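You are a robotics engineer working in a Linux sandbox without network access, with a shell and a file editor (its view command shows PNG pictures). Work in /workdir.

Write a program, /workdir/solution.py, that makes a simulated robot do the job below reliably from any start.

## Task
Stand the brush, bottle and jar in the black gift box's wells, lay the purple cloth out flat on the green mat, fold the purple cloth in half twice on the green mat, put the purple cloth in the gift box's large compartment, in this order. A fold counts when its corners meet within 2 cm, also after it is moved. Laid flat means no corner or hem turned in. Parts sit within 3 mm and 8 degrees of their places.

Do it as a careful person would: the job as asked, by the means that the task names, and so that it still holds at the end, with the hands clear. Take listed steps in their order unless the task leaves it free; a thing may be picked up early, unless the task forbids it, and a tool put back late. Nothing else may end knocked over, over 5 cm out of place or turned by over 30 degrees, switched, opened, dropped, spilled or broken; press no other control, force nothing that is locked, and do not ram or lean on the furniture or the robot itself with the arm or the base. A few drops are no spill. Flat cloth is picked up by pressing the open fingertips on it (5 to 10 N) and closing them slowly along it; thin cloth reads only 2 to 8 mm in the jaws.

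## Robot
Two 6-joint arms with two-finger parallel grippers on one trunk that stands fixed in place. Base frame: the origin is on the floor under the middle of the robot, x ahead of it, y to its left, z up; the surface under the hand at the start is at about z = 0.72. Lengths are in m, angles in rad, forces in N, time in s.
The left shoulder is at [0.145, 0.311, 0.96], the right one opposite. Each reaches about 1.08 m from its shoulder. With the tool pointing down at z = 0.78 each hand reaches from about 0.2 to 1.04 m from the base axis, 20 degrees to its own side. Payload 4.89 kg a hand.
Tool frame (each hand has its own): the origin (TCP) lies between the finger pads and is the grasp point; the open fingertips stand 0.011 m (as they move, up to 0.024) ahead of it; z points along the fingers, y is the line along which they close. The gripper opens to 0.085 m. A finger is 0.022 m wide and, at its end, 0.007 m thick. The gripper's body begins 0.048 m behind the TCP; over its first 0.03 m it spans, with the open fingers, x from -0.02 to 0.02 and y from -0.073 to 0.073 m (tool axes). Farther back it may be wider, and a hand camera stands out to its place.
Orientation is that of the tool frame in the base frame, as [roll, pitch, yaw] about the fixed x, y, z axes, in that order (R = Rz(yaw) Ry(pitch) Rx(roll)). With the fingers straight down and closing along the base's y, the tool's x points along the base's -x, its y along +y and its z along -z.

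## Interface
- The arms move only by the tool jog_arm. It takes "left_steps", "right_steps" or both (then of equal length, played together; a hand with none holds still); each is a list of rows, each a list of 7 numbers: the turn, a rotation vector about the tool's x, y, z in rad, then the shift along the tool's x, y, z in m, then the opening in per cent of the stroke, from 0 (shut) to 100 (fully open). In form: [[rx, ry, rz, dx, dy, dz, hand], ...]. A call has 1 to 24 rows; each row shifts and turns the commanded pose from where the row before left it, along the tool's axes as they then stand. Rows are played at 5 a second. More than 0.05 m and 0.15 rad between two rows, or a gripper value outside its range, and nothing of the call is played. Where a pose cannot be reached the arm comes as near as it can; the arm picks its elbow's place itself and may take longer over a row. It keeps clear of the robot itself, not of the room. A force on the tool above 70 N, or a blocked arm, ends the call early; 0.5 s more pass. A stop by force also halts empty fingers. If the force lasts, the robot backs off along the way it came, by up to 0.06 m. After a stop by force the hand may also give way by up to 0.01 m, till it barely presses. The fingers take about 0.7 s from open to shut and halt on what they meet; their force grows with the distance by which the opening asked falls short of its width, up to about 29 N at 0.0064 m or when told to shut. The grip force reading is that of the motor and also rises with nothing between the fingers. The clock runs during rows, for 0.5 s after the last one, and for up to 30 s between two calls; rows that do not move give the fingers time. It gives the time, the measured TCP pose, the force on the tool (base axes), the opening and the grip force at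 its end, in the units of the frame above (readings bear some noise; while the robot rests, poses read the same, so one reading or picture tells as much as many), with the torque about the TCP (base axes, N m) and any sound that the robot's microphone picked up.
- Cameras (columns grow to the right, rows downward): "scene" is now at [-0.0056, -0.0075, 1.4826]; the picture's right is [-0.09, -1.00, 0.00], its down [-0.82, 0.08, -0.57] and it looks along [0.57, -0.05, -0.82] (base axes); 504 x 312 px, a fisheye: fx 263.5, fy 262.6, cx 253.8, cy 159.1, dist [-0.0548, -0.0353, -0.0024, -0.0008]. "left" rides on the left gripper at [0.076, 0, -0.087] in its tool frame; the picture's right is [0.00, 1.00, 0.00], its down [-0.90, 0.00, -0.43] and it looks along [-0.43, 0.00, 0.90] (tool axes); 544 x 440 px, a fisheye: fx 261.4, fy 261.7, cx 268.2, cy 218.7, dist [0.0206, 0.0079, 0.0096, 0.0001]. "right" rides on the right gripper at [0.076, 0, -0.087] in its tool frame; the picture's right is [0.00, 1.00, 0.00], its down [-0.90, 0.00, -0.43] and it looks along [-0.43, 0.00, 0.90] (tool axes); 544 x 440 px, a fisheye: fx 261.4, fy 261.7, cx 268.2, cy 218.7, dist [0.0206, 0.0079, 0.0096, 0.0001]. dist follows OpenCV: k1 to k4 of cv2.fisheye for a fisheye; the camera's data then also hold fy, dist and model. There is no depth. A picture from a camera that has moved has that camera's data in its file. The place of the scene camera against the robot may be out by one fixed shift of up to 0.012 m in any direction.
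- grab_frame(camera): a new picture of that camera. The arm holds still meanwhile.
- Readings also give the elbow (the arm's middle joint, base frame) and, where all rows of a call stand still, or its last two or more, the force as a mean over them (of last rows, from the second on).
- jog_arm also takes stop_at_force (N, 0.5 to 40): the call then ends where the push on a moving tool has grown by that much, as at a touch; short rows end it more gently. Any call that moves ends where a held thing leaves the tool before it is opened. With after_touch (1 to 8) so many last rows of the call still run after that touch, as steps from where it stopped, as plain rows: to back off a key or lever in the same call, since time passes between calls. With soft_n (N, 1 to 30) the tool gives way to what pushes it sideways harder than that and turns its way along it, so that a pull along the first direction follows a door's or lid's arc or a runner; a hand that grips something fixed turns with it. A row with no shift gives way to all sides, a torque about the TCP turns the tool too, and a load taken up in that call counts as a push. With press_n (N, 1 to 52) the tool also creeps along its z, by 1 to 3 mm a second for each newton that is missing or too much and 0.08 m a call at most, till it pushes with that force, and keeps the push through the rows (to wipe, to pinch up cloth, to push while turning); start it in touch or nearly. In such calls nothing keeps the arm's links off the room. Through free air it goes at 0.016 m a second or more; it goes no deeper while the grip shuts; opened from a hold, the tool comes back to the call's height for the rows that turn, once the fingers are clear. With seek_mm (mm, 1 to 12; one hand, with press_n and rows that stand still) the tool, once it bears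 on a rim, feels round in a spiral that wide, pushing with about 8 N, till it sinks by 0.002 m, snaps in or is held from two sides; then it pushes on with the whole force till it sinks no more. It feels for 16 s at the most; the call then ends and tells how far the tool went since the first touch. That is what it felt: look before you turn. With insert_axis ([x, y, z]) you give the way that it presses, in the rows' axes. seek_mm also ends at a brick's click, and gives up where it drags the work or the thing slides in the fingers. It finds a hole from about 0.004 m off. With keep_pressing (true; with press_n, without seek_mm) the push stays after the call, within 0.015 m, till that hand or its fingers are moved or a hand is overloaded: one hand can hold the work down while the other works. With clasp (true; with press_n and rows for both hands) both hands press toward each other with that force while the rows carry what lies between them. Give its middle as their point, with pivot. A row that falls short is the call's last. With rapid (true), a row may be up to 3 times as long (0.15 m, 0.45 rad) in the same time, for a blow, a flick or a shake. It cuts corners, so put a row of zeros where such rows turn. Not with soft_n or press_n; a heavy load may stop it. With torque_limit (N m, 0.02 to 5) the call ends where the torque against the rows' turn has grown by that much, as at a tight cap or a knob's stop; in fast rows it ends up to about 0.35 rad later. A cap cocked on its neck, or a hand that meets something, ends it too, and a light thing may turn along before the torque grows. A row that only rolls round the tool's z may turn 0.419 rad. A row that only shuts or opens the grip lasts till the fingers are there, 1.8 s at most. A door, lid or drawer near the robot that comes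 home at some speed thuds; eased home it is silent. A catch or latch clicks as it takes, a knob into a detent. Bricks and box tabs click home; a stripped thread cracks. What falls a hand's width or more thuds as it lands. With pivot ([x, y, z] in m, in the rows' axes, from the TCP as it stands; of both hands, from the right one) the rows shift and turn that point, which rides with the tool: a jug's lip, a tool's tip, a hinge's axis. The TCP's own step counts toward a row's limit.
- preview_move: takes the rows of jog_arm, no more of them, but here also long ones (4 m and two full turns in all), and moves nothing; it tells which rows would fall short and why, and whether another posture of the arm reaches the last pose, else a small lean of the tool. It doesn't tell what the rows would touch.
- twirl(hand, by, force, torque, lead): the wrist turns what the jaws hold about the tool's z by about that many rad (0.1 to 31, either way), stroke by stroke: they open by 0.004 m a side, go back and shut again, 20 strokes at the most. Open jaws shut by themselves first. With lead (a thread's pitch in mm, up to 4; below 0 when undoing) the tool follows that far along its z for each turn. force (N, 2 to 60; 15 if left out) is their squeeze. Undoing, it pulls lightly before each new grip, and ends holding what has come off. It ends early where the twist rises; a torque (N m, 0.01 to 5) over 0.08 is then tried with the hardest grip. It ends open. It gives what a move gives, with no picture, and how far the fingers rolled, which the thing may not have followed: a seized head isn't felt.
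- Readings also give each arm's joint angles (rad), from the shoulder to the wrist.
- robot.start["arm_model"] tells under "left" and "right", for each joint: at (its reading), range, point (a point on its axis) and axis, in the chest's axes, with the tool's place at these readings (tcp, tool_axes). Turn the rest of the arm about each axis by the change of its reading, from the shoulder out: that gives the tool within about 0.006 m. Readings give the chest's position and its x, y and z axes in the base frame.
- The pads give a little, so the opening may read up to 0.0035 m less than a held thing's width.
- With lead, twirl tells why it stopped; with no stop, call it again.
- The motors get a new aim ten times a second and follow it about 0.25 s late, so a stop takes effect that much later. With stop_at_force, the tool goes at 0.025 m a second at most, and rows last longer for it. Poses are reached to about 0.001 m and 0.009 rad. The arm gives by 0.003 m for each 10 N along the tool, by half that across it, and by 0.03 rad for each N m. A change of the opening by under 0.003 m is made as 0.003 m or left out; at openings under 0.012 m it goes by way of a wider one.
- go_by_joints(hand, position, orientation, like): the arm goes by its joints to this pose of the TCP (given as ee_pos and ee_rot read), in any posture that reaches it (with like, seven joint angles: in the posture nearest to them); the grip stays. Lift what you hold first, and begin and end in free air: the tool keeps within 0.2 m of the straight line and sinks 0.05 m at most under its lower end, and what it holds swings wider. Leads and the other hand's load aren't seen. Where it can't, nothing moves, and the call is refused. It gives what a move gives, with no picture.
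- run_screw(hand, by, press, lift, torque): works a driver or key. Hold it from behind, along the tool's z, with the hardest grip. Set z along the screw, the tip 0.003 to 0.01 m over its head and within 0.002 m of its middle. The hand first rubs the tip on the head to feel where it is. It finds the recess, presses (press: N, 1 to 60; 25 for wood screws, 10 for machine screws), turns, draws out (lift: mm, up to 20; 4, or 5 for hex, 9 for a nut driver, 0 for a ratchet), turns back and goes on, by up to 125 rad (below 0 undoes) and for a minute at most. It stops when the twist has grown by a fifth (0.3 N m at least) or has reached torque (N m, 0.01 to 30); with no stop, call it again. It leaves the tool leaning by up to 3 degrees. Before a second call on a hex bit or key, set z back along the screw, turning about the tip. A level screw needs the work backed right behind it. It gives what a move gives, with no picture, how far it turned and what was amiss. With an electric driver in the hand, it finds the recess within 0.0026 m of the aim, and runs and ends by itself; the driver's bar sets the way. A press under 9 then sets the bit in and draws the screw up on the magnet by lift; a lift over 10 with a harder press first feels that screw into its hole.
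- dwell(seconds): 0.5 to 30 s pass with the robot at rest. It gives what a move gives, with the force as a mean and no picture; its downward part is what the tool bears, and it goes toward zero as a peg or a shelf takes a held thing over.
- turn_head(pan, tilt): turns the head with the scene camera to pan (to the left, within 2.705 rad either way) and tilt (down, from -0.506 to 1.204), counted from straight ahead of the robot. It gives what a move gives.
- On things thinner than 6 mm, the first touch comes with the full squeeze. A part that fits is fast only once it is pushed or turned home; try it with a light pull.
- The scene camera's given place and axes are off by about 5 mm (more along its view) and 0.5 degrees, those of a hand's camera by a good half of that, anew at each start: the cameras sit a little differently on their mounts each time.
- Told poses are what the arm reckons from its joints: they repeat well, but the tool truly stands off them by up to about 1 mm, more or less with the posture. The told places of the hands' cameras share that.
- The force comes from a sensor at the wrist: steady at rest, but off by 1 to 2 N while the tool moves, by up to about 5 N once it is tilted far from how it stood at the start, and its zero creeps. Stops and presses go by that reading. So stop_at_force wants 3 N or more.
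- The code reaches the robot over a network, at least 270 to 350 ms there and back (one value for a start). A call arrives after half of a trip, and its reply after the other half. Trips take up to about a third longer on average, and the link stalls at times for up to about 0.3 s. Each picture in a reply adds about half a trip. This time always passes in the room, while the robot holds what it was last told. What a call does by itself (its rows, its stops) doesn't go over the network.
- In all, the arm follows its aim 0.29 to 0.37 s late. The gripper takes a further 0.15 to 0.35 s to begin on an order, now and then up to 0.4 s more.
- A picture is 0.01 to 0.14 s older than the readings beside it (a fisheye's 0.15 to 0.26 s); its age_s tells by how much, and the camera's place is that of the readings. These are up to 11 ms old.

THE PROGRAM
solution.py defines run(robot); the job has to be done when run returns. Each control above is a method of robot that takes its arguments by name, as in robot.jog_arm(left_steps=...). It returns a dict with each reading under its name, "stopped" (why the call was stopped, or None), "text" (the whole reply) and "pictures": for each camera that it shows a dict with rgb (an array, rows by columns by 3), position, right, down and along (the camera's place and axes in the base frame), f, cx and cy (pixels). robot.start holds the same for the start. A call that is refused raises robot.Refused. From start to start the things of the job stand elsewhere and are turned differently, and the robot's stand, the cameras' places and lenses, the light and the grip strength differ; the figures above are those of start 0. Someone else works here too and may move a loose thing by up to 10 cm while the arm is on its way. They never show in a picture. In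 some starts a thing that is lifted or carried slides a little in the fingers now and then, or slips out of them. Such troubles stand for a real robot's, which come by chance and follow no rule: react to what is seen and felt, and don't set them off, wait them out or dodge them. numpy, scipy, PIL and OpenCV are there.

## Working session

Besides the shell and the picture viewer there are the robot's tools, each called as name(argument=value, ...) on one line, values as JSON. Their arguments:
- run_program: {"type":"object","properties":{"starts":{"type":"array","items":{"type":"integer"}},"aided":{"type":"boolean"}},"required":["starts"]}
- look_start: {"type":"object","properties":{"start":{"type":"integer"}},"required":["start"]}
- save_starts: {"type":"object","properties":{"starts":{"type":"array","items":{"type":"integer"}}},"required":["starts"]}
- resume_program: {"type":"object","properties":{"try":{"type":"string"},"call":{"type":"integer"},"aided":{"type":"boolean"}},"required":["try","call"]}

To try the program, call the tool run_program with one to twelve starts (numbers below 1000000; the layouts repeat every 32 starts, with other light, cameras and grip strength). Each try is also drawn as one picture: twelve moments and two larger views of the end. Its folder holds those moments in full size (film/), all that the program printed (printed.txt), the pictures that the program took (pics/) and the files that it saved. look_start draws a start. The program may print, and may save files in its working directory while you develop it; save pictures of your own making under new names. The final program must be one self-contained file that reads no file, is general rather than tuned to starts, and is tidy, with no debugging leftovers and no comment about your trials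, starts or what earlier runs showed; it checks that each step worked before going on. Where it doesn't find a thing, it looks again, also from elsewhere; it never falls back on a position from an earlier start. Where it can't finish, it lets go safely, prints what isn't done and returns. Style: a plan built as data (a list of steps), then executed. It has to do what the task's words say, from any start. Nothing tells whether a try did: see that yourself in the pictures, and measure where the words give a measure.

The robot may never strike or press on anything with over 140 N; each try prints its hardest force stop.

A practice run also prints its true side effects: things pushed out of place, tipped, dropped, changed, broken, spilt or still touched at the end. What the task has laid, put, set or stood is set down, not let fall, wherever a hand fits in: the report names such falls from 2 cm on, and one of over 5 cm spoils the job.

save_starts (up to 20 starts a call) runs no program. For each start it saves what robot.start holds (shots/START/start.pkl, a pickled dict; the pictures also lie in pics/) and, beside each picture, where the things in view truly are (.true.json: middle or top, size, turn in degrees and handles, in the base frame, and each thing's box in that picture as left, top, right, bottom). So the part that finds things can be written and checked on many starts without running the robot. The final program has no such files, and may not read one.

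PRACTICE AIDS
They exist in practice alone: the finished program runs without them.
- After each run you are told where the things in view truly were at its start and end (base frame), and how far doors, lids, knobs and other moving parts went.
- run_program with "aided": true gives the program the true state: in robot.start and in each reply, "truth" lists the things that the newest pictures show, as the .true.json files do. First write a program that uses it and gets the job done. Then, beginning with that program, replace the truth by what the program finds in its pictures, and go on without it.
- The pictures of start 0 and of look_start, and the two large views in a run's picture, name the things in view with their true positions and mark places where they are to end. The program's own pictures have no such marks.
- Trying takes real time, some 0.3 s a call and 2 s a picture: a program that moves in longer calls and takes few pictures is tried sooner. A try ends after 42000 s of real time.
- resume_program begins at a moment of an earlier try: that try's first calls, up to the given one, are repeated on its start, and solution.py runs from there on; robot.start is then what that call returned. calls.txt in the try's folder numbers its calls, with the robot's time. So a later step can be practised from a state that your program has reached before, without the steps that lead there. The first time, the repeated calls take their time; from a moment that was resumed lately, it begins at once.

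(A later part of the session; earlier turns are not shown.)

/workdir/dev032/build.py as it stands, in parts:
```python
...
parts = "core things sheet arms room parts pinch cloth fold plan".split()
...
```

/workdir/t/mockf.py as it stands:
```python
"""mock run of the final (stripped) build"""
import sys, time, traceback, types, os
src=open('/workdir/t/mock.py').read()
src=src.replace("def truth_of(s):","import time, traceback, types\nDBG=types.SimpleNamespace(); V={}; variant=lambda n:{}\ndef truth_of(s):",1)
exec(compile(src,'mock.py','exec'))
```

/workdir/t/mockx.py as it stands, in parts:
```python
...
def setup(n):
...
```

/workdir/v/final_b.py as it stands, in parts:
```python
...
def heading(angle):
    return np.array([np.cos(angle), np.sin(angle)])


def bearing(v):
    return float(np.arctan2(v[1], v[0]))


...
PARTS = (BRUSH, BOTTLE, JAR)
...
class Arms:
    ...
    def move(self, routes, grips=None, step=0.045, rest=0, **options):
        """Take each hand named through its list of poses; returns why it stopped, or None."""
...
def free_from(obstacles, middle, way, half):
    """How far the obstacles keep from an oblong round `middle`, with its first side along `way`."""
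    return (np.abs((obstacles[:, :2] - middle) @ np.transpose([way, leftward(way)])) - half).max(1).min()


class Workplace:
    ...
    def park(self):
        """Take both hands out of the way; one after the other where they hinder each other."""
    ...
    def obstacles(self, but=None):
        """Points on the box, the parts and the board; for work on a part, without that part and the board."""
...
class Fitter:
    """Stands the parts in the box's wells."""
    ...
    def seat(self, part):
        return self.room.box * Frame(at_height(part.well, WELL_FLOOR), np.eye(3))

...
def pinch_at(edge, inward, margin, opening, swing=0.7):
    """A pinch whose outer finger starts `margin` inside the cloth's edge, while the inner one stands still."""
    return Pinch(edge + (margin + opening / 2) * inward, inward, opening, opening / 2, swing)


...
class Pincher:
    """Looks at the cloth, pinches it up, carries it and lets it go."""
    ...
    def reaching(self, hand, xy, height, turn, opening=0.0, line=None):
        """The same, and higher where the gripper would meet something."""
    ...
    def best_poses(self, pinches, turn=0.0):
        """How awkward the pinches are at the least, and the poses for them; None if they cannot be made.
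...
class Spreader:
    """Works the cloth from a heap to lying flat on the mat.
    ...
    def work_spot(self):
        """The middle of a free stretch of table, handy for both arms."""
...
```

run_program(starts=[212,213,214,215,216,217,218,219,220,221,222,223], aided=false)

```text
start 212: the program ran to its end; ended at 1143 s after 457 calls; force stops 0; side effects: none; picture: runs/032_start212/film.png
truly, at the start (base frame, m): black gift box middle [0.675, 0.063, 0.743], turned 89.0 degrees; velvet brush middle [0.913, 0.026, 0.741], turned 73.0 degrees; cleaner bottle middle [0.871, 0.209, 0.766], turned 126.0 degrees; stylus gel jar middle [0.811, 0.245, 0.74], turned 2.0 degrees; purple cloth middle [0.501, -0.531, 0.743], its own corners [[0.612, -0.538, 0.726], [0.498, -0.522, 0.721], [0.406, -0.61, 0.722], [0.539, -0.47, 0.721]], 19% lying open; green mat top [0.76, -0.21, 0.72], turned 90.0 degrees; gift box's large compartment top [0.674, 0.018, 0.732], turned 89.0 degrees; care set board middle [0.762, 0.168, 0.724], turned 99.0 degrees; orange t-shirt middle [0.459, 0.402, 0.752], its own corners (two of the hem, then the upper outer ends) [[0.455, 0.481, 0.721], [0.463, 0.409, 0.721], [0.361, 0.353, 0.721], [0.536, 0.457, 0.721]], the middle of its top edge [0.437, 0.318, 0.725], 20% lying open
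truly, at the end (base frame, m): black gift box middle [0.683, 0.1, 0.743], turned 84.0 degrees; velvet brush middle [0.659, 0.197, 0.751], turned 84.0 degrees; cleaner bottle middle [0.749, 0.167, 0.774], turned 116.0 degrees; stylus gel jar middle [0.755, 0.212, 0.748], turned -93.0 degrees; purple cloth middle [0.686, 0.054, 0.736], its own corners [[0.749, -0.022, 0.734], [0.746, -0.019, 0.733], [0.75, -0.019, 0.749], [0.748, -0.013, 0.745]], 26% lying open; green mat top [0.76, -0.21, 0.72], turned 90.0 degrees; gift box's large compartment top [0.678, 0.055, 0.732], turned 84.0 degrees; paperback book middle [0.528, 0.68, 0.93], turned 90.0 degrees; paperback book middle [0.533, 0.682, 0.906], turned 94.0 degrees; paperback book middle [0.528, 0.677, 0.879], turned 91.0 degrees; paperback book middle [0.528, 0.678, 0.852], turned 91.0 degrees; orange t-shirt middle [0.459, 0.402, 0.752], its own corners (two of the hem, then the upper outer ends) [[0.455, 0.481, 0.721], [0.463, 0.409, 0.721], [0.361, 0.353, 0.721], [0.536, 0.457, 0.721]], the middle of its top edge [0.437, 0.318, 0.725], 20% lying open
   10 s  find the green mat and the gift box: done
   86 s  calibrate the hands' cameras: done
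  226 s  stand the brush in its well: done
  297 s  stand the bottle in its well: done
  386 s  stand the jar in its well: done
  860 s  lay the purple cloth out flat on the green mat: done
  932 s  fold the purple cloth in half: done
 1000 s  fold the purple cloth in half again: done
 1042 s  even up the layers of the purple cloth: done
 1123 s  put the purple cloth in the large compartment: done
 1136 s  see that the parts still stand in their wells: done
 1143 s  The job is done.

start 213: the program ran to its end; ended at 1032 s after 378 calls; force stops 0; side effects: none; picture: runs/032_start213/film.png
truly, at the start (base frame, m): black gift box middle [0.48, -0.365, 0.743], turned -84.0 degrees; velvet brush middle [0.29, -0.248, 0.743], turned -155.0 degrees; cleaner bottle middle [0.341, -0.412, 0.766], turned 31.0 degrees; stylus gel jar middle [0.326, -0.35, 0.74], turned -129.0 degrees; purple cloth middle [0.67, 0.315, 0.74], its own corners [[0.574, 0.264, 0.721], [0.659, 0.326, 0.721], [0.751, 0.434, 0.725], [0.684, 0.228, 0.721]], 23% lying open; green mat top [0.44, 0.01, 0.72], turned -90.0 degrees; gift box's large compartment top [0.476, -0.32, 0.732], turned -84.0 degrees; care set board middle [0.426, -0.371, 0.724], turned -84.0 degrees
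truly, at the end (base frame, m): black gift box middle [0.484, -0.369, 0.743], turned -86.0 degrees; velvet brush middle [0.524, -0.462, 0.751], turned -87.0 degrees; cleaner bottle middle [0.428, -0.447, 0.774], turned 29.0 degrees; stylus gel jar middle [0.431, -0.492, 0.748], turned 165.0 degrees; purple cloth middle [0.481, -0.326, 0.737], its own corners [[0.55, -0.258, 0.736], [0.544, -0.254, 0.733], [0.547, -0.25, 0.747], [0.55, -0.256, 0.737]], 26% lying open; green mat top [0.44, 0.01, 0.72], turned -90.0 degrees; gift box's large compartment top [0.481, -0.324, 0.732], turned -86.0 degrees
truly, parts that move: white carton back bottom flap turns from 90 (shut) to 0 (open) degrees: 0 at the start, 0 to 0 on the way, 0 at the end; white carton left bottom flap turns from 90 (shut) to 0 (open) degrees: 0 at the start, 0 to 0 on the way, 0 at the end
   10 s  find the green mat and the gift box: done
   89 s  calibrate the hands' cameras: done
  203 s  stand the brush in its well: done
  278 s  stand the bottle in its well: done
  370 s  stand the jar in its well: done
  754 s  lay the purple cloth out flat on the green mat: done
  830 s  fold the purple cloth in half: done
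  901 s  fold the purple cloth in half again: done
  944 s  even up the layers of the purple cloth: done
 1011 s  put the purple cloth in the large compartment: done
 1025 s  see that the parts still stand in their wells: done
 1032 s  The job is done.

start 214: the program ran to its end; ended at 1358 s after 497 calls; force stops 0; side effects: none; picture: runs/032_start214/film.png
truly, at the start (base frame, m): black gift box middle [0.693, 0.252, 0.743], turned 88.0 degrees; velvet brush middle [0.86, 0.132, 0.743], turned -149.0 degrees; cleaner bottle middle [0.8, 0.035, 0.766], turned 155.0 degrees; stylus gel jar middle [0.86, 0.286, 0.74], turned -165.0 degrees; purple cloth middle [0.476, -0.531, 0.739], its own corners [[0.596, -0.531, 0.725], [0.491, -0.549, 0.721], [0.415, -0.623, 0.729], [0.527, -0.482, 0.722]], 22% lying open; green mat top [0.76, -0.21, 0.72], turned 90.0 degrees; gift box's large compartment top [0.691, 0.207, 0.732], turned 88.0 degrees; orange t-shirt middle [0.459, 0.402, 0.752], its own corners (two of the hem, then the upper outer ends) [[0.455, 0.481, 0.721], [0.463, 0.409, 0.721], [0.361, 0.353, 0.721], [0.536, 0.457, 0.721]], the middle of its top edge [0.437, 0.318, 0.725], 20% lying open; care set board middle [0.755, 0.186, 0.724], turned 88.0 degrees
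truly, at the end (base frame, m): black gift box middle [0.693, 0.252, 0.743], turned 87.0 degrees; velvet brush middle [0.665, 0.349, 0.751], turned -92.0 degrees; cleaner bottle middle [0.758, 0.324, 0.774], turned 170.0 degrees; stylus gel jar middle [0.761, 0.369, 0.748], turned -75.0 degrees; purple cloth middle [0.698, 0.207, 0.737], its own corners [[0.755, 0.133, 0.735], [0.769, 0.138, 0.733], [0.762, 0.137, 0.753], [0.751, 0.146, 0.741]], 26% lying open; green mat top [0.76, -0.21, 0.72], turned 90.0 degrees; gift box's large compartment top [0.691, 0.207, 0.732], turned 87.0 degrees; paperback book middle [0.528, 0.68, 0.93], turned 90.0 degrees; paperback book middle [0.533, 0.682, 0.906], turned 94.0 degrees; paperback book middle [0.528, 0.677, 0.879], turned 91.0 degrees; paperback book middle [0.528, 0.678, 0.852], turned 91.0 degrees; orange t-shirt middle [0.459, 0.402, 0.752], its own corners (two of the hem, then the upper outer ends) [[0.455, 0.481, 0.721], [0.463, 0.409, 0.721], [0.361, 0.353, 0.721], [0.536, 0.457, 0.721]], the middle of its top edge [0.437, 0.318, 0.725], 20% lying open
   10 s  find the green mat and the gift box: done
   89 s  calibrate the hands' cameras: done
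  224 s  stand the brush in its well: done
  306 s  stand the bottle in its well: done
  380 s  stand the jar in its well: done
 1068 s  lay the purple cloth out flat on the green mat: done
 1147 s  fold the purple cloth in half: done
 1227 s  fold the purple cloth in half again: done
 1270 s  even up the layers of the purple cloth: done
 1338 s  put the purple cloth in the large compartment: done
 1351 s  see that the parts still stand in their wells: done
 1358 s  The job is done.

start 215: the program ran to its end; ended at 1778 s after 663 calls; force stops 0; side effects: care cloth is still touched; picture: runs/032_start215/film.png
truly, at the start (base frame, m): black gift box middle [0.729, -0.042, 0.743], turned 84.0 degrees; velvet brush middle [0.85, -0.179, 0.743], turned 179.0 degrees; cleaner bottle middle [0.895, -0.014, 0.766], turned 62.0 degrees; stylus gel jar middle [0.875, 0.069, 0.74], turned -144.0 degrees; purple cloth middle [0.538, -0.7, 0.743], its own corners [[0.642, -0.651, 0.721], [0.532, -0.701, 0.721], [0.487, -0.81, 0.721], [0.504, -0.632, 0.721]], 18% lying open; green mat top [0.76, -0.41, 0.72], turned 90.0 degrees; gift box's large compartment top [0.724, -0.086, 0.732], turned 84.0 degrees; care set board middle [0.783, -0.048, 0.724], turned 84.0 degrees; orange t-shirt middle [0.459, 0.202, 0.752], its own corners (two of the hem, then the upper outer ends) [[0.455, 0.281, 0.721], [0.463, 0.209, 0.721], [0.361, 0.153, 0.721], [0.536, 0.257, 0.721]], the middle of its top edge [0.437, 0.118, 0.725], 20% lying open
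truly, at the end (base frame, m): black gift box middle [0.73, -0.04, 0.743], turned 84.0 degrees; velvet brush middle [0.707, 0.058, 0.751], turned 84.0 degrees; cleaner bottle middle [0.798, 0.027, 0.774], turned 69.0 degrees; stylus gel jar middle [0.803, 0.073, 0.748], turned -74.0 degrees; purple cloth middle [0.573, -0.422, 1.024], its own corners [[0.544, -0.41, 1.181], [0.54, -0.413, 0.939], [0.628, -0.435, 0.844], [0.582, -0.426, 1.006]], 12% lying open; green mat top [0.76, -0.41, 0.72], turned 90.0 degrees; gift box's large compartment top [0.725, -0.085, 0.732], turned 84.0 degrees; paperback book middle [0.528, 0.48, 0.93], turned 90.0 degrees; paperback book middle [0.533, 0.482, 0.906], turned 94.0 degrees; paperback book middle [0.528, 0.477, 0.879], turned 91.0 degrees; paperback book middle [0.528, 0.478, 0.852], turned 91.0 degrees
   11 s  find the green mat and the gift box: done
   92 s  calibrate the hands' cameras: done
  223 s  stand the brush in its well: done
  293 s  stand the bottle in its well: done
  394 s  stand the jar in its well: done
  853 s  it slipped from the fingers
  921 s  there is no room to pinch the purple cloth
  968 s  there is no room to pinch the purple cloth
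 1021 s  there is no room to pinch the purple cloth
 1162 s  there is no room to pinch the purple cloth
 1209 s  there is no room to pinch the purple cloth
 1255 s  there is no room to pinch the purple cloth
 1301 s  there is no room to pinch the purple cloth
 1354 s  there is no room to pinch the purple cloth
 1402 s  there is no room to pinch the purple cloth
 1449 s  there is no room to pinch the purple cloth
 1778 s  Not done: cut off, the real time for this try is up.

start 216: the program ran to its end; ended at 1935 s after 716 calls; force stops 1, the hardest at 70 N; side effects: none; picture: runs/032_start216/film.png
truly, at the start (base frame, m): black gift box middle [0.72, 0.103, 0.743], turned -2.0 degrees; velvet brush middle [0.942, 0.006, 0.743], turned -91.0 degrees; cleaner bottle middle [0.904, 0.132, 0.766], turned 0.0 degrees; stylus gel jar middle [0.72, 0.254, 0.74], turned 152.0 degrees; purple cloth middle [0.529, -0.561, 0.74], its own corners [[0.646, -0.552, 0.721], [0.54, -0.573, 0.721], [0.436, -0.656, 0.721], [0.562, -0.499, 0.721]], 20% lying open; green mat top [0.81, -0.26, 0.72], turned 90.0 degrees; gift box's large compartment top [0.675, 0.104, 0.732], turned -2.0 degrees; paperback book middle [0.578, 0.63, 0.93], turned 90.0 degrees; paperback book middle [0.578, 0.628, 0.852], turned 91.0 degrees; orange t-shirt middle [0.509, 0.352, 0.752], its own corners (two of the hem, then the upper outer ends) [[0.505, 0.431, 0.721], [0.513, 0.359, 0.721], [0.411, 0.303, 0.721], [0.586, 0.407, 0.721]], the middle of its top edge [0.487, 0.268, 0.725], 20% lying open
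truly, at the end (base frame, m): black gift box middle [0.72, 0.102, 0.743], turned -2.0 degrees; velvet brush middle [0.816, 0.132, 0.751], turned 178.0 degrees; cleaner bottle middle [0.792, 0.039, 0.774], turned -6.0 degrees; purple cloth middle [0.728, -0.157, 0.725], its own corners [[0.806, -0.223, 0.721], [0.79, -0.223, 0.721], [0.801, -0.224, 0.73], [0.791, -0.208, 0.731]], 26% lying open; green mat top [0.81, -0.26, 0.72], turned 90.0 degrees; care set board middle [0.825, 0.132, 0.724], turned 86.0 degrees; recorder leaflet middle [0.351, -0.405, 0.527], turned 90.0 degrees
   10 s  find the green mat and the gift box: done
   91 s  calibrate the hands' cameras: done
  188 s  stand the brush in its well: done
  260 s  stand the bottle in its well: done
  336 s  stand the jar in its well: done
  766 s  lay the purple cloth out flat on the green mat: done
  846 s  fold the purple cloth in half: done
  923 s  fold the purple cloth in half again: the corners of the purple cloth do not meet
 1806 s  lay the purple cloth out flat on the green mat: done
 1877 s  fold the purple cloth in half: done
 1935 s  Not done: cut off, the real time for this try is up.

start 217: the program ran to its end; ended at 1005 s after 371 calls; force stops 0; side effects: none; picture: runs/032_start217/film.png
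truly, at the start (base frame, m): black gift box middle [0.492, -0.672, 0.743], turned 102.0 degrees; velvet brush middle [0.357, -0.424, 0.743], turned -135.0 degrees; cleaner bottle middle [0.308, -0.692, 0.766], turned 123.0 degrees; stylus gel jar middle [0.33, -0.549, 0.74], turned 147.0 degrees; purple cloth middle [0.672, 0.102, 0.74], its own corners [[0.561, 0.078, 0.721], [0.658, 0.106, 0.721], [0.776, 0.203, 0.721], [0.645, 0.035, 0.743]], 21% lying open; green mat top [0.44, -0.19, 0.72], turned -90.0 degrees; gift box's large compartment top [0.501, -0.716, 0.732], turned 102.0 degrees
truly, at the end (base frame, m): black gift box middle [0.489, -0.672, 0.743], turned 100.0 degrees; velvet brush middle [0.439, -0.585, 0.751], turned -80.0 degrees; cleaner bottle middle [0.534, -0.589, 0.774], turned 160.0 degrees; stylus gel jar middle [0.525, -0.543, 0.748], turned 98.0 degrees; purple cloth middle [0.497, -0.726, 0.736], its own corners [[0.442, -0.812, 0.735], [0.444, -0.81, 0.734], [0.444, -0.804, 0.733], [0.442, -0.807, 0.739]], 27% lying open; green mat top [0.44, -0.19, 0.72], turned -90.0 degrees; gift box's large compartment top [0.497, -0.716, 0.732], turned 100.0 degrees
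truly, parts that move: white carton left bottom flap turns from 90 (shut) to 0 (open) degrees: 0 at the start, 0 to 0 on the way, 0 at the end; white carton back bottom flap turns from 90 (shut) to 0 (open) degrees: 0 at the start, 0 to 0 on the way, 0 at the end
   12 s  find the green mat and the gift box: done
   92 s  calibrate the hands' cameras: done
  211 s  stand the brush in its well: done
  286 s  stand the bottle in its well: done
  378 s  stand the jar in its well: done
  719 s  lay the purple cloth out flat on the green mat: done
  795 s  fold the purple cloth in half: done
  871 s  fold the purple cloth in half again: done
  915 s  even up the layers of the purple cloth: done
  984 s  put the purple cloth in the large compartment: done
  998 s  see that the parts still stand in their wells: done
 1004 s  The job is done.

start 218: the program ran to its end; ended at 1061 s after 401 calls; force stops 0; side effects: none; picture: runs/032_start218/film.png
truly, at the start (base frame, m): black gift box middle [0.693, 0.078, 0.743], turned 94.0 degrees; velvet brush middle [0.848, 0.023, 0.743], turned -162.0 degrees; cleaner bottle middle [0.874, 0.189, 0.766], turned 47.0 degrees; stylus gel jar middle [0.817, 0.192, 0.74], turned 56.0 degrees; purple cloth middle [0.521, -0.579, 0.738], its own corners [[0.645, -0.566, 0.723], [0.526, -0.56, 0.721], [0.424, -0.679, 0.73], [0.549, -0.513, 0.721]], 26% lying open; green mat top [0.76, -0.31, 0.72], turned 90.0 degrees; gift box's large compartment top [0.696, 0.033, 0.732], turned 94.0 degrees; care set board middle [0.747, 0.082, 0.724], turned 94.0 degrees; orange t-shirt middle [0.459, 0.302, 0.752], its own corners (two of the hem, then the upper outer ends) [[0.455, 0.381, 0.721], [0.463, 0.309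, 0.721], [0.361, 0.253, 0.721], [0.536, 0.357, 0.721]], the middle of its top edge [0.437, 0.218, 0.725], 20% lying open
truly, at the end (base frame, m): black gift box middle [0.698, 0.097, 0.743], turned 92.0 degrees; velvet brush middle [0.66, 0.19, 0.751], turned -88.0 degrees; cleaner bottle middle [0.755, 0.173, 0.774], turned 30.0 degrees; stylus gel jar middle [0.753, 0.219, 0.748], turned -25.0 degrees; purple cloth middle [0.707, 0.053, 0.736], its own corners [[0.779, -0.013, 0.745], [0.78, -0.011, 0.736], [0.78, -0.01, 0.733], [0.776, -0.013, 0.733]], 26% lying open; green mat top [0.76, -0.31, 0.72], turned 90.0 degrees; gift box's large compartment top [0.699, 0.052, 0.732], turned 92.0 degrees; paperback book middle [0.528, 0.58, 0.93], turned 90.0 degrees; paperback book middle [0.533, 0.582, 0.906], turned 94.0 degrees; paperback book middle [0.528, 0.577, 0.879], turned 91.0 degrees; paperback book middle [0.528, 0.578, 0.852], turned 91.0 degrees; orange t-shirt middle [0.459, 0.302, 0.752], its own corners (two of the hem, then the upper outer ends) [[0.455, 0.381, 0.721], [0.463, 0.309, 0.721], [0.361, 0.253, 0.721], [0.536, 0.357, 0.721]], the middle of its top edge [0.437, 0.218, 0.725], 20% lying open
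   10 s  find the green mat and the gift box: done
   92 s  calibrate the hands' cameras: done
  160 s  stand the brush in its well: the fingers missed the brush
  259 s  stand the brush in its well: done
  334 s  stand the bottle in its well: done
  429 s  stand the jar in its well: done
  763 s  lay the purple cloth out flat on the green mat: done
  851 s  fold the purple cloth in half: done
  926 s  fold the purple cloth in half again: done
  972 s  even up the layers of the purple cloth: done
 1040 s  put the purple cloth in the large compartment: done
 1054 s  see that the parts still stand in their wells: done
 1061 s  The job is done.

start 219: the program ran to its end; ended at 1379 s after 514 calls; force stops 0; side effects: none; picture: runs/032_start219/film.png
truly, at the start (base frame, m): black gift box middle [0.686, 0.294, 0.743], turned -100.0 degrees; velvet brush middle [0.881, 0.024, 0.743], turned 174.0 degrees; cleaner bottle middle [0.85, 0.227, 0.766], turned 68.0 degrees; stylus gel jar middle [0.907, 0.306, 0.74], turned 84.0 degrees; purple cloth middle [0.492, -0.516, 0.741], its own corners [[0.604, -0.489, 0.721], [0.502, -0.508, 0.721], [0.405, -0.621, 0.721], [0.501, -0.434, 0.725]], 23% lying open; green mat top [0.76, -0.21, 0.72], turned 90.0 degrees; gift box's large compartment top [0.694, 0.339, 0.732], turned -100.0 degrees; care set board middle [0.777, 0.195, 0.724], turned 84.0 degrees; orange t-shirt middle [0.459, 0.402, 0.752], its own corners (two of the hem, then the upper outer ends) [[0.455, 0.481, 0.721], [0.463, 0.409, 0.721], [0.361, 0.353, 0.721], [0.536, 0.457, 0.721]], the middle of its top edge [0.437, 0.318, 0.725], 20% lying open
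truly, at the end (base frame, m): black gift box middle [0.686, 0.294, 0.743], turned -100.0 degrees; velvet brush middle [0.703, 0.195, 0.751], turned 79.0 degrees; cleaner bottle middle [0.614, 0.232, 0.774], turned 58.0 degrees; stylus gel jar middle [0.606, 0.186, 0.748], turned 155.0 degrees; purple cloth middle [0.704, 0.335, 0.737], its own corners [[0.757, 0.257, 0.748], [0.762, 0.255, 0.736], [0.762, 0.252, 0.734], [0.758, 0.256, 0.733]], 26% lying open; green mat top [0.76, -0.21, 0.72], turned 90.0 degrees; gift box's large compartment top [0.694, 0.338, 0.732], turned -100.0 degrees; paperback book middle [0.528, 0.68, 0.93], turned 90.0 degrees; paperback book middle [0.533, 0.682, 0.906], turned 94.0 degrees; paperback book middle [0.528, 0.677, 0.879], turned 91.0 degrees; paperback book middle [0.528, 0.678, 0.852], turned 91.0 degrees; orange t-shirt middle [0.459, 0.402, 0.752], its own corners (two of the hem, then the upper outer ends) [[0.455, 0.481, 0.721], [0.463, 0.409, 0.721], [0.361, 0.353, 0.721], [0.536, 0.457, 0.721]], the middle of its top edge [0.437, 0.318, 0.725], 20% lying open
   10 s  find the green mat and the gift box: done
   87 s  calibrate the hands' cameras: done
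  230 s  stand the brush in its well: done
  309 s  stand the bottle in its well: done
  385 s  stand the jar in its well: done
  633 s  lay the purple cloth out flat on the green mat: done
  710 s  fold the purple cloth in half: done
  772 s  fold the purple cloth in half again: the corners of the purple cloth do not meet
 1098 s  lay the purple cloth out flat on the green mat: done
 1185 s  fold the purple cloth in half: done
 1256 s  fold the purple cloth in half again: done
 1298 s  even up the layers of the purple cloth: done
 1358 s  put the purple cloth in the large compartment: done
 1372 s  see that the parts still stand in their wells: done
 1379 s  The job is done.

start 220: the program ran to its end; ended at 1351 s after 498 calls; force stops 0; side effects: none; picture: runs/032_start220/film.png
truly, at the start (base frame, m): black gift box middle [0.749, 0.114, 0.743], turned 93.0 degrees; velvet brush middle [0.839, -0.125, 0.743], turned -157.0 degrees; cleaner bottle middle [0.892, -0.03, 0.766], turned 92.0 degrees; stylus gel jar middle [0.899, 0.155, 0.74], turned -104.0 degrees; purple cloth middle [0.552, -0.678, 0.738], its own corners [[0.66, -0.687, 0.726], [0.568, -0.676, 0.721], [0.471, -0.774, 0.721], [0.6, -0.63, 0.721]], 20% lying open; green mat top [0.81, -0.36, 0.72], turned 90.0 degrees; gift box's large compartment top [0.751, 0.069, 0.732], turned 93.0 degrees; care set board middle [0.798, 0.027, 0.724], turned 88.0 degrees; orange t-shirt middle [0.509, 0.252, 0.752], its own corners (two of the hem, then the upper outer ends) [[0.505, 0.331, 0.721], [0.513, 0.259, 0.721], [0.411, 0.203, 0.721], [0.586, 0.307, 0.721]], the middle of its top edge [0.487, 0.168, 0.725], 20% lying open
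truly, at the end (base frame, m): black gift box middle [0.749, 0.114, 0.743], turned 93.0 degrees; velvet brush middle [0.71, 0.207, 0.751], turned 93.0 degrees; cleaner bottle middle [0.805, 0.191, 0.774], turned 105.0 degrees; stylus gel jar middle [0.802, 0.237, 0.748], turned -77.0 degrees; purple cloth middle [0.759, 0.069, 0.736], its own corners [[0.835, 0.007, 0.734], [0.83, 0.005, 0.733], [0.836, 0.003, 0.741], [0.836, 0.006, 0.736]], 26% lying open; green mat top [0.81, -0.36, 0.72], turned 90.0 degrees; gift box's large compartment top [0.751, 0.069, 0.732], turned 93.0 degrees; paperback book middle [0.578, 0.53, 0.93], turned 90.0 degrees; paperback book middle [0.583, 0.532, 0.906], turned 94.0 degrees; paperback book middle [0.578, 0.527, 0.879], turned 91.0 degrees; paperback book middle [0.578, 0.528, 0.852], turned 91.0 degrees
   11 s  find the green mat and the gift box: done
   93 s  calibrate the hands' cameras: done
  200 s  stand the brush in its well: it slipped from the fingers
  325 s  stand the brush in its well: it slipped from the fingers
  405 s  stand the brush in its well: it slipped from the fingers
  474 s  stand the brush in its well: the brush has been moved
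  595 s  stand the brush in its well: done
  671 s  stand the bottle in its well: done
  750 s  stand the jar in its well: done
 1046 s  lay the purple cloth out flat on the green mat: done
 1128 s  fold the purple cloth in half: done
 1213 s  fold the purple cloth in half again: done
 1258 s  even up the layers of the purple cloth: done
 1330 s  put the purple cloth in the large compartment: done
 1343 s  see that the parts still stand in their wells: done
 1350 s  The job is done.

start 221: the program ran to its end; ended at 1195 s after 425 calls; force stops 0; side effects: none; picture: runs/032_start221/film.png
truly, at the start (base frame, m): black gift box middle [0.699, 0.13, 0.743], turned -91.0 degrees; velvet brush middle [0.884, -0.062, 0.742], turned 47.0 degrees; cleaner bottle middle [0.889, 0.141, 0.766], turned 66.0 degrees; stylus gel jar middle [0.887, 0.204, 0.74], turned 43.0 degrees; purple cloth middle [0.574, -0.63, 0.742], its own corners [[0.691, -0.653, 0.725], [0.574, -0.63, 0.721], [0.489, -0.736, 0.729], [0.622, -0.583, 0.736]], 20% lying open; green mat top [0.76, -0.31, 0.72], turned 90.0 degrees; gift box's large compartment top [0.7, 0.175, 0.732], turned -91.0 degrees; paperback book middle [0.528, 0.58, 0.93], turned 90.0 degrees; paperback book middle [0.533, 0.582, 0.906], turned 94.0 degrees; paperback book middle [0.528, 0.577, 0.879], turned 91.0 degrees; paperback book middle [0.528, 0.578, 0.852], turned 91.0 degrees; orange t-shirt middle [0.459, 0.302, 0.752], its own corners (two of the hem, then the upper outer ends) [[0.455, 0.381, 0.721], [0.463, 0.309, 0.721], [0.361, 0.253, 0.721], [0.536, 0.357, 0.721]], the middle of its top edge [0.437, 0.218, 0.725], 20% lying open
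truly, at the end (base frame, m): black gift box middle [0.7, 0.126, 0.743], turned -91.0 degrees; velvet brush middle [0.733, 0.029, 0.751], turned 89.0 degrees; cleaner bottle middle [0.639, 0.053, 0.774], turned 56.0 degrees; stylus gel jar middle [0.638, 0.006, 0.748], turned -50.0 degrees; purple cloth middle [0.713, 0.169, 0.736], its own corners [[0.783, 0.098, 0.738], [0.784, 0.102, 0.733], [0.777, 0.1, 0.733], [0.777, 0.098, 0.744]], 27% lying open; green mat top [0.76, -0.31, 0.72], turned 90.0 degrees; gift box's large compartment top [0.701, 0.171, 0.732], turned -91.0 degrees; paperback book middle [0.528, 0.58, 0.93], turned 90.0 degrees; paperback book middle [0.533, 0.582, 0.906], turned 94.0 degrees; paperback book middle [0.528, 0.577, 0.879], turned 91.0 degrees; paperback book middle [0.528, 0.578, 0.852], turned 91.0 degrees; orange t-shirt middle [0.459, 0.302, 0.752], its own corners (two of the hem, then the upper outer ends) [[0.455, 0.381, 0.721], [0.463, 0.309, 0.721], [0.361, 0.253, 0.721], [0.536, 0.357, 0.721]], the middle of its top edge [0.437, 0.218, 0.725], 20% lying open
   10 s  find the green mat and the gift box: done
   90 s  calibrate the hands' cameras: done
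  211 s  stand the brush in its well: done
  295 s  stand the bottle in its well: done
  394 s  stand the jar in its well: done
  907 s  lay the purple cloth out flat on the green mat: done
  989 s  fold the purple cloth in half: done
 1064 s  fold the purple cloth in half again: done
 1109 s  even up the layers of the purple cloth: done
 1174 s  put the purple cloth in the large compartment: done
 1188 s  see that the parts still stand in their wells: done
 1195 s  The job is done.

start 222: the program ran to its end; ended at 1921 s after 726 calls; force stops 0; side effects: none; picture: runs/032_start222/film.png
truly, at the start (base frame, m): black gift box middle [0.716, 0.014, 0.743], turned 83.0 degrees; velvet brush middle [0.864, -0.13, 0.743], turned -123.0 degrees; cleaner bottle middle [0.869, 0.071, 0.766], turned 10.0 degrees; stylus gel jar middle [0.886, 0.004, 0.74], turned 16.0 degrees; purple cloth middle [0.46, -0.654, 0.739], its own corners [[0.565, -0.625, 0.721], [0.464, -0.633, 0.721], [0.357, -0.745, 0.721], [0.462, -0.619, 0.727]], 21% lying open; green mat top [0.76, -0.36, 0.72], turned 90.0 degrees; gift box's large compartment top [0.71, -0.03, 0.732], turned 83.0 degrees; paperback book middle [0.528, 0.53, 0.93], turned 90.0 degrees; paperback book middle [0.533, 0.532, 0.906], turned 94.0 degrees; paperback book middle [0.528, 0.527, 0.879], turned 91.0 degrees; paperback book middle [0.528, 0.528, 0.852], turned 91.0 degrees; orange t-shirt middle [0.459, 0.252, 0.752], its own corners (two of the hem, then the upper outer ends) [[0.455, 0.331, 0.721], [0.463, 0.259, 0.721], [0.361, 0.203, 0.721], [0.536, 0.307, 0.721]], the middle of its top edge [0.437, 0.168, 0.725], 20% lying open
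truly, at the end (base frame, m): black gift box middle [0.722, 0.045, 0.743], turned 80.0 degrees; velvet brush middle [0.705, 0.145, 0.751], turned -100.0 degrees; cleaner bottle middle [0.794, 0.108, 0.774], turned 13.0 degrees; purple cloth middle [0.688, -0.285, 0.726], its own corners [[0.76, -0.347, 0.742], [0.738, -0.331, 0.732], [0.764, -0.351, 0.727], [0.754, -0.349, 0.723]], 26% lying open; green mat top [0.76, -0.36, 0.72], turned 90.0 degrees; gift box's large compartment top [0.714, 0.001, 0.732], turned 80.0 degrees; paperback book middle [0.528, 0.53, 0.93], turned 90.0 degrees; paperback book middle [0.533, 0.532, 0.906], turned 94.0 degrees; paperback book middle [0.528, 0.527, 0.879], turned 91.0 degrees; care set board middle [0.77, 0.017, 0.724], turned 83.0 degrees; paperback book middle [0.528, 0.528, 0.852], turned 91.0 degrees
   10 s  find the green mat and the gift box: done
   91 s  calibrate the hands' cameras: done
  213 s  stand the brush in its well: done
  294 s  stand the bottle in its well: done
  373 s  stand the jar in its well: done
  906 s  it slipped from the fingers
 1729 s  lay the purple cloth out flat on the green mat: done
 1809 s  fold the purple cloth in half: done
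 1892 s  fold the purple cloth in half again: done
 1921 s  Not done: cut off, the real time for this try is up.

start 223: the program ran to its end; ended at 1549 s after 578 calls; force stops 0; side effects: none; picture: runs/032_start223/film.png
truly, at the start (base frame, m): black gift box middle [0.901, -0.123, 0.743], turned -118.0 degrees; velvet brush middle [0.649, -0.219, 0.742], turned 34.0 degrees; cleaner bottle middle [0.752, -0.344, 0.766], turned -13.0 degrees; stylus gel jar middle [0.849, -0.429, 0.74], turned -45.0 degrees; purple cloth middle [0.527, 0.383, 0.739], its own corners [[0.468, 0.293, 0.721], [0.518, 0.368, 0.721], [0.529, 0.518, 0.721], [0.539, 0.315, 0.745]], 19% lying open; green mat top [0.587, 0.035, 0.72], turned -45.0 degrees; gift box's large compartment top [0.922, -0.083, 0.732], turned -118.0 degrees; care set board middle [0.845, -0.258, 0.724], turned -45.0 degrees
truly, at the end (base frame, m): black gift box middle [0.903, -0.124, 0.743], turned -120.0 degrees; velvet brush middle [0.885, -0.224, 0.751], turned 61.0 degrees; cleaner bottle middle [0.815, -0.158, 0.774], turned -12.0 degrees; stylus gel jar middle [0.791, -0.198, 0.748], turned -10.0 degrees; purple cloth middle [0.938, -0.086, 0.737], its own corners [[0.908, 0.012, 0.741], [0.908, 0.008, 0.739], [0.92, 0.007, 0.737], [0.904, 0.001, 0.74]], 26% lying open; green mat top [0.587, 0.035, 0.72], turned -45.0 degrees; gift box's large compartment top [0.925, -0.085, 0.732], turned -120.0 degrees
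truly, parts that move: white carton left bottom flap turns from 90 (shut) to 0 (open) degrees: 0 at the start, 0 to 0 on the way, 0 at the end; white carton back bottom flap turns from 90 (shut) to 0 (open) degrees: 0 at the start, 0 to 0 on the way, 0 at the end; white carton front bottom flap turns from 90 (shut) to 0 (open) degrees: 0 at the start, 0 to 0 on the way, 0 at the end
   10 s  find the green mat and the gift box: done
   87 s  calibrate the hands' cameras: done
  186 s  stand the brush in its well: done
  263 s  stand the bottle in its well: done
  310 s  stand the jar in its well: the fingers missed the jar
  420 s  stand the jar in its well: done
 1274 s  lay the purple cloth out flat on the green mat: done
 1357 s  fold the purple cloth in half: done
 1416 s  fold the purple cloth in half again: done
 1459 s  even up the layers of the purple cloth: done
 1528 s  put the purple cloth in the large compartment: done
 1541 s  see that the parts still stand in their wells: done
 1549 s  The job is done.
```

```bash
cd /workdir; cp v/final_b.py solution.py; python - <<'E'
import numpy as np
D={212:([0.683,0.1],84,[[0.659,0.197],[0.749,0.167],[0.755,0.212]],[[0.749,-0.022,0.734],[0.746,-0.019,0.733],[0.75,-0.019,0.749],[0.748,-0.013,0.745]]),
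213:([0.484,-0.369],-86,[[0.524,-0.462],[0.428,-0.447],[0.431,-0.492]],[[0.55,-0.258,0.736],[0.544,-0.254,0.733],[0.547,-0.25,0.747],[0.55,-0.256,0.737]]),
214:([0.693,0.252],87,[[0.665,0.349],[0.758,0.324],[0.761,0.369]],[[0.755,0.133,0.735],[0.769,0.138,0.733],[0.762,0.137,0.753],[0.751,0.146,0.741]]),
217:([0.489,-0.672],100,[[0.439,-0.585],[0.534,-0.589],[0.525,-0.543]],[[0.442,-0.812,0.735],[0.444,-0.81,0.734],[0.444,-0.804,0.733],[0.442,-0.807,0.739]]),
218:([0.698,0.097],92,[[0.66,0.19],[0.755,0.173],[0.753,0.219]],[[0.779,-0.013,0.745],[0.78,-0.011,0.736],[0.78,-0.01,0.733],[0.776,-0.013,0.733]]),
219:([0.686,0.294],-100,[[0.703,0.195],[0.614,0.232],[0.606,0.186]],[[0.757,0.257,0.748],[0.762,0.255,0.736],[0.762,0.252,0.734],[0.758,0.256,0.733]]),
220:([0.749,0.114],93,[[0.71,0.207],[0.805,0.191],[0.802,0.237]],[[0.835,0.007,0.734],[0.83,0.005,0.733],[0.836,0.003,0.741],[0.836,0.006,0.736]]),
221:([0.7,0.126],-91,[[0.733,0.029],[0.639,0.053],[0.638,0.006]],[[0.783,0.098,0.738],[0.784,0.102,0.733],[0.777,0.1,0.733],[0.777,0.098,0.744]]),
223:([0.903,-0.124],-120,[[0.885,-0.224],[0.815,-0.158],[0.791,-0.198]],[[0.908,0.012,0.741],[0.908,0.008,0.739],[0.92,0.007,0.737],[0.904,0.001,0.74]])}
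W=np.array([(0.095,0.0337),(0.074,-0.06),(0.12,-0.06)])
for s,(b,y,p,c) in D.items():
    a=np.radians(y); R=np.array([[np.cos(a),-np.sin(a)],[np.sin(a),np.cos(a)]]); c=np.array(c)
    print(s,'3D %.1f'%(1000*np.linalg.norm(c[:,None]-c,axis=2).max()),'plan %.1f'%(1000*np.linalg.norm(c[:,None,:2]-c[:,:2],axis=2).max()),'parts off',(1000*np.linalg.norm((np.array(p)-b)@R-W,axis=1)).round(1),'corners in comp',(1000*np.abs((c[:,:2]-b)@R-(-0.045,0)).max()).round())
E
grep -n "force\|stopp" runs/032_start216/calls.txt | head; head -3 runs/032_start216/calls.txt; ls runs/032_start215/pics | wc -l; ls runs/032_start215/film
```

```text
212 3D 16.5 plan 9.1 parts off [1.1 1.4 1.1] corners in comp 79.0
213 3D 14.9 plan 8.5 parts off [0.6 1.3 1.8] corners in comp 74.0
214 3D 21.3 plan 19.7 parts off [0.8 1.7 1.8] corners in comp 82.0
217 3D 8.5 plan 8.2 parts off [0.8 1.3 2.3] corners in comp 85.0
218 3D 12.4 plan 5.0 parts off [1.3 0.4 0.8] corners in comp 78.0
219 3D 15.7 plan 7.1 parts off [0.5 0.5 0.3] corners in comp 82.0
220 3D 10.2 plan 6.3 parts off [0.4 0.1 0.6] corners in comp 81.0
221 3D 13.6 plan 8.1 parts off [1.7 0.3 1.1] corners in comp 84.0
223 3D 17.3 plan 17.1 parts off [0.9 1.  0.1] corners in comp 77.0
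1 3.5 s jog_arm
2 5.6 s turn_head
3 5.9 s grab_frame
212
00_0s.png
01_38s.png
02_101s.png
03_167s.png
04_279s.png
05_408s.png
06_639s.png
07_791s.png
08_979s.png
09_1209s.png
10_1493s.png
11_1778s.png
```

View /workdir/runs/032_start215/film.png

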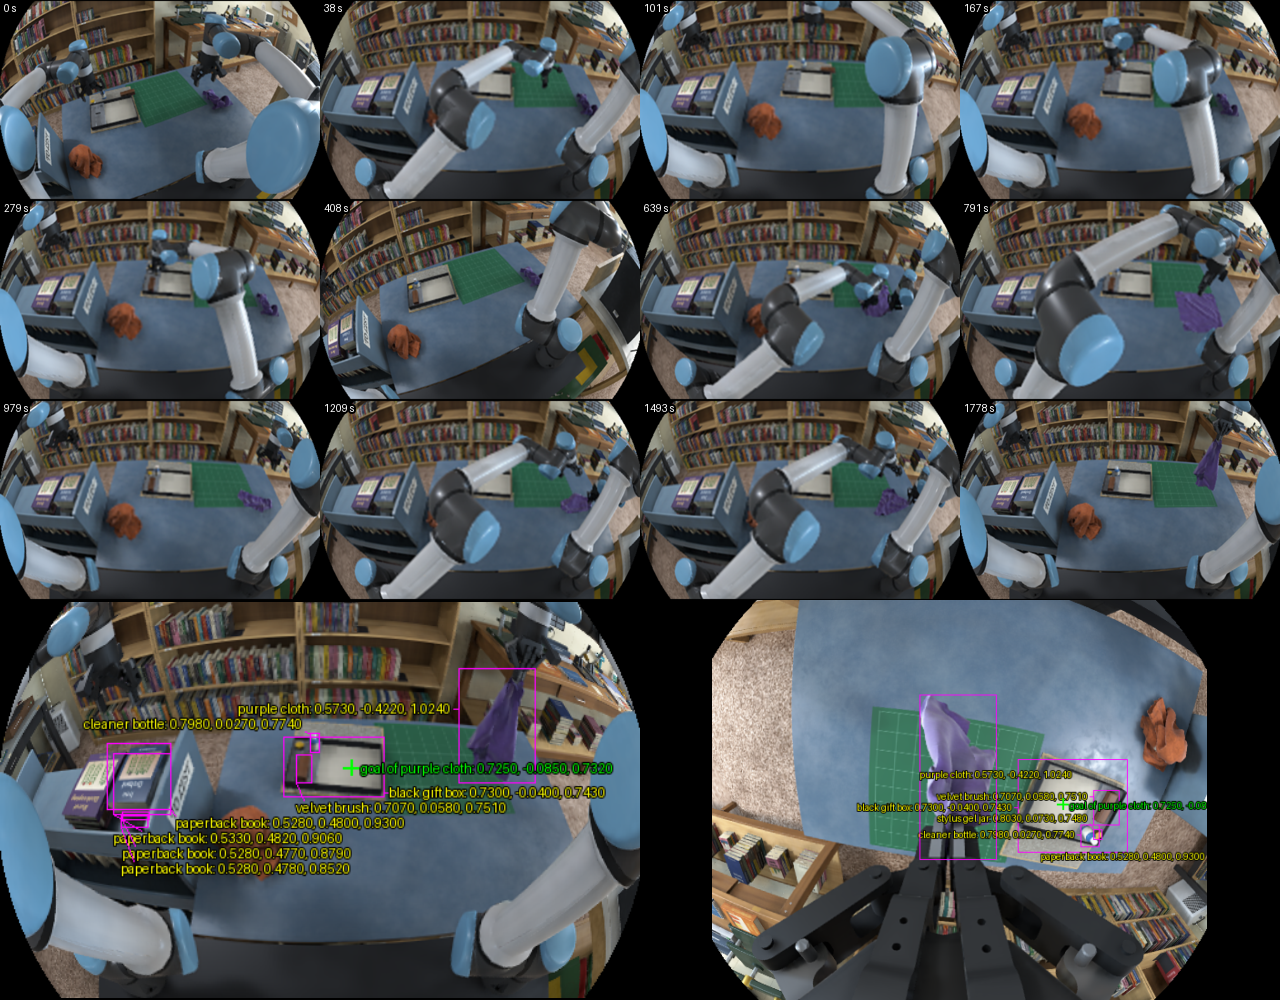

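```bash
cd /workdir; cat > t/st2.py <<'E'
import sys
sys.argv=sys.argv[:1]
exec(open('/workdir/t/mockf.py').read())
T,r,room=setup(23); H=Pincher(room); S=Spreader(H); arms=room.arms
for p in PARTS: room.parts[p.name]=Fitter(room).seat(p)
room.park(); m=S.work_spot(); m+=room.to_box*max(0.0,-0.12-(m-room.mat)@room.to_box); print(m,room.box_hand)
for shift in (0.0,0.05,0.1):
    g=m+room.to_box*(shift-0.26); arms.move({'right':[H.reaching('right',g,0.016,(0,0,0))]},{'right':0.0})
    for L in (0.2,0.24,0.28,0.32):
        print(shift,L,[int(H.best_poses({'left':pinch_at(g+L*room.to_box,heading(bearing(-room.to_box)+a),0.013,0.048)})[1] is not None) for a in (-0.8,-0.4,0,0.4,0.8)],round(free_from(room.obstacles(),m+room.to_box*(shift+0.1),room.out,(0.05,0.09)),3))
E
timeout 25 python t/st2.py 2>&1 | tail -14
```

```text
[ 0.565 -0.45 ] left
Traceback (most recent call last):
  File "/workdir/t/st2.py", line 8, in <module>
    g=m+room.to_box*(shift-0.26); arms.move({'right':[H.reaching('right',g,0.016,(0,0,0))]},{'right':0.0})
                                  ~~~~~~~~~^^^^^^^^^^^^^^^^^^^^^^^^^^^^^^^^^^^^^^^^^^^^^^^^^^^^^^^^^^^^^^^
  File "solution.py", line 857, in move
  File "solution.py", line 825, in play
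  File "solution.py", line 701, in call
  File "mock.py", line 35, in jog_arm
IndexError: list index out of range
```

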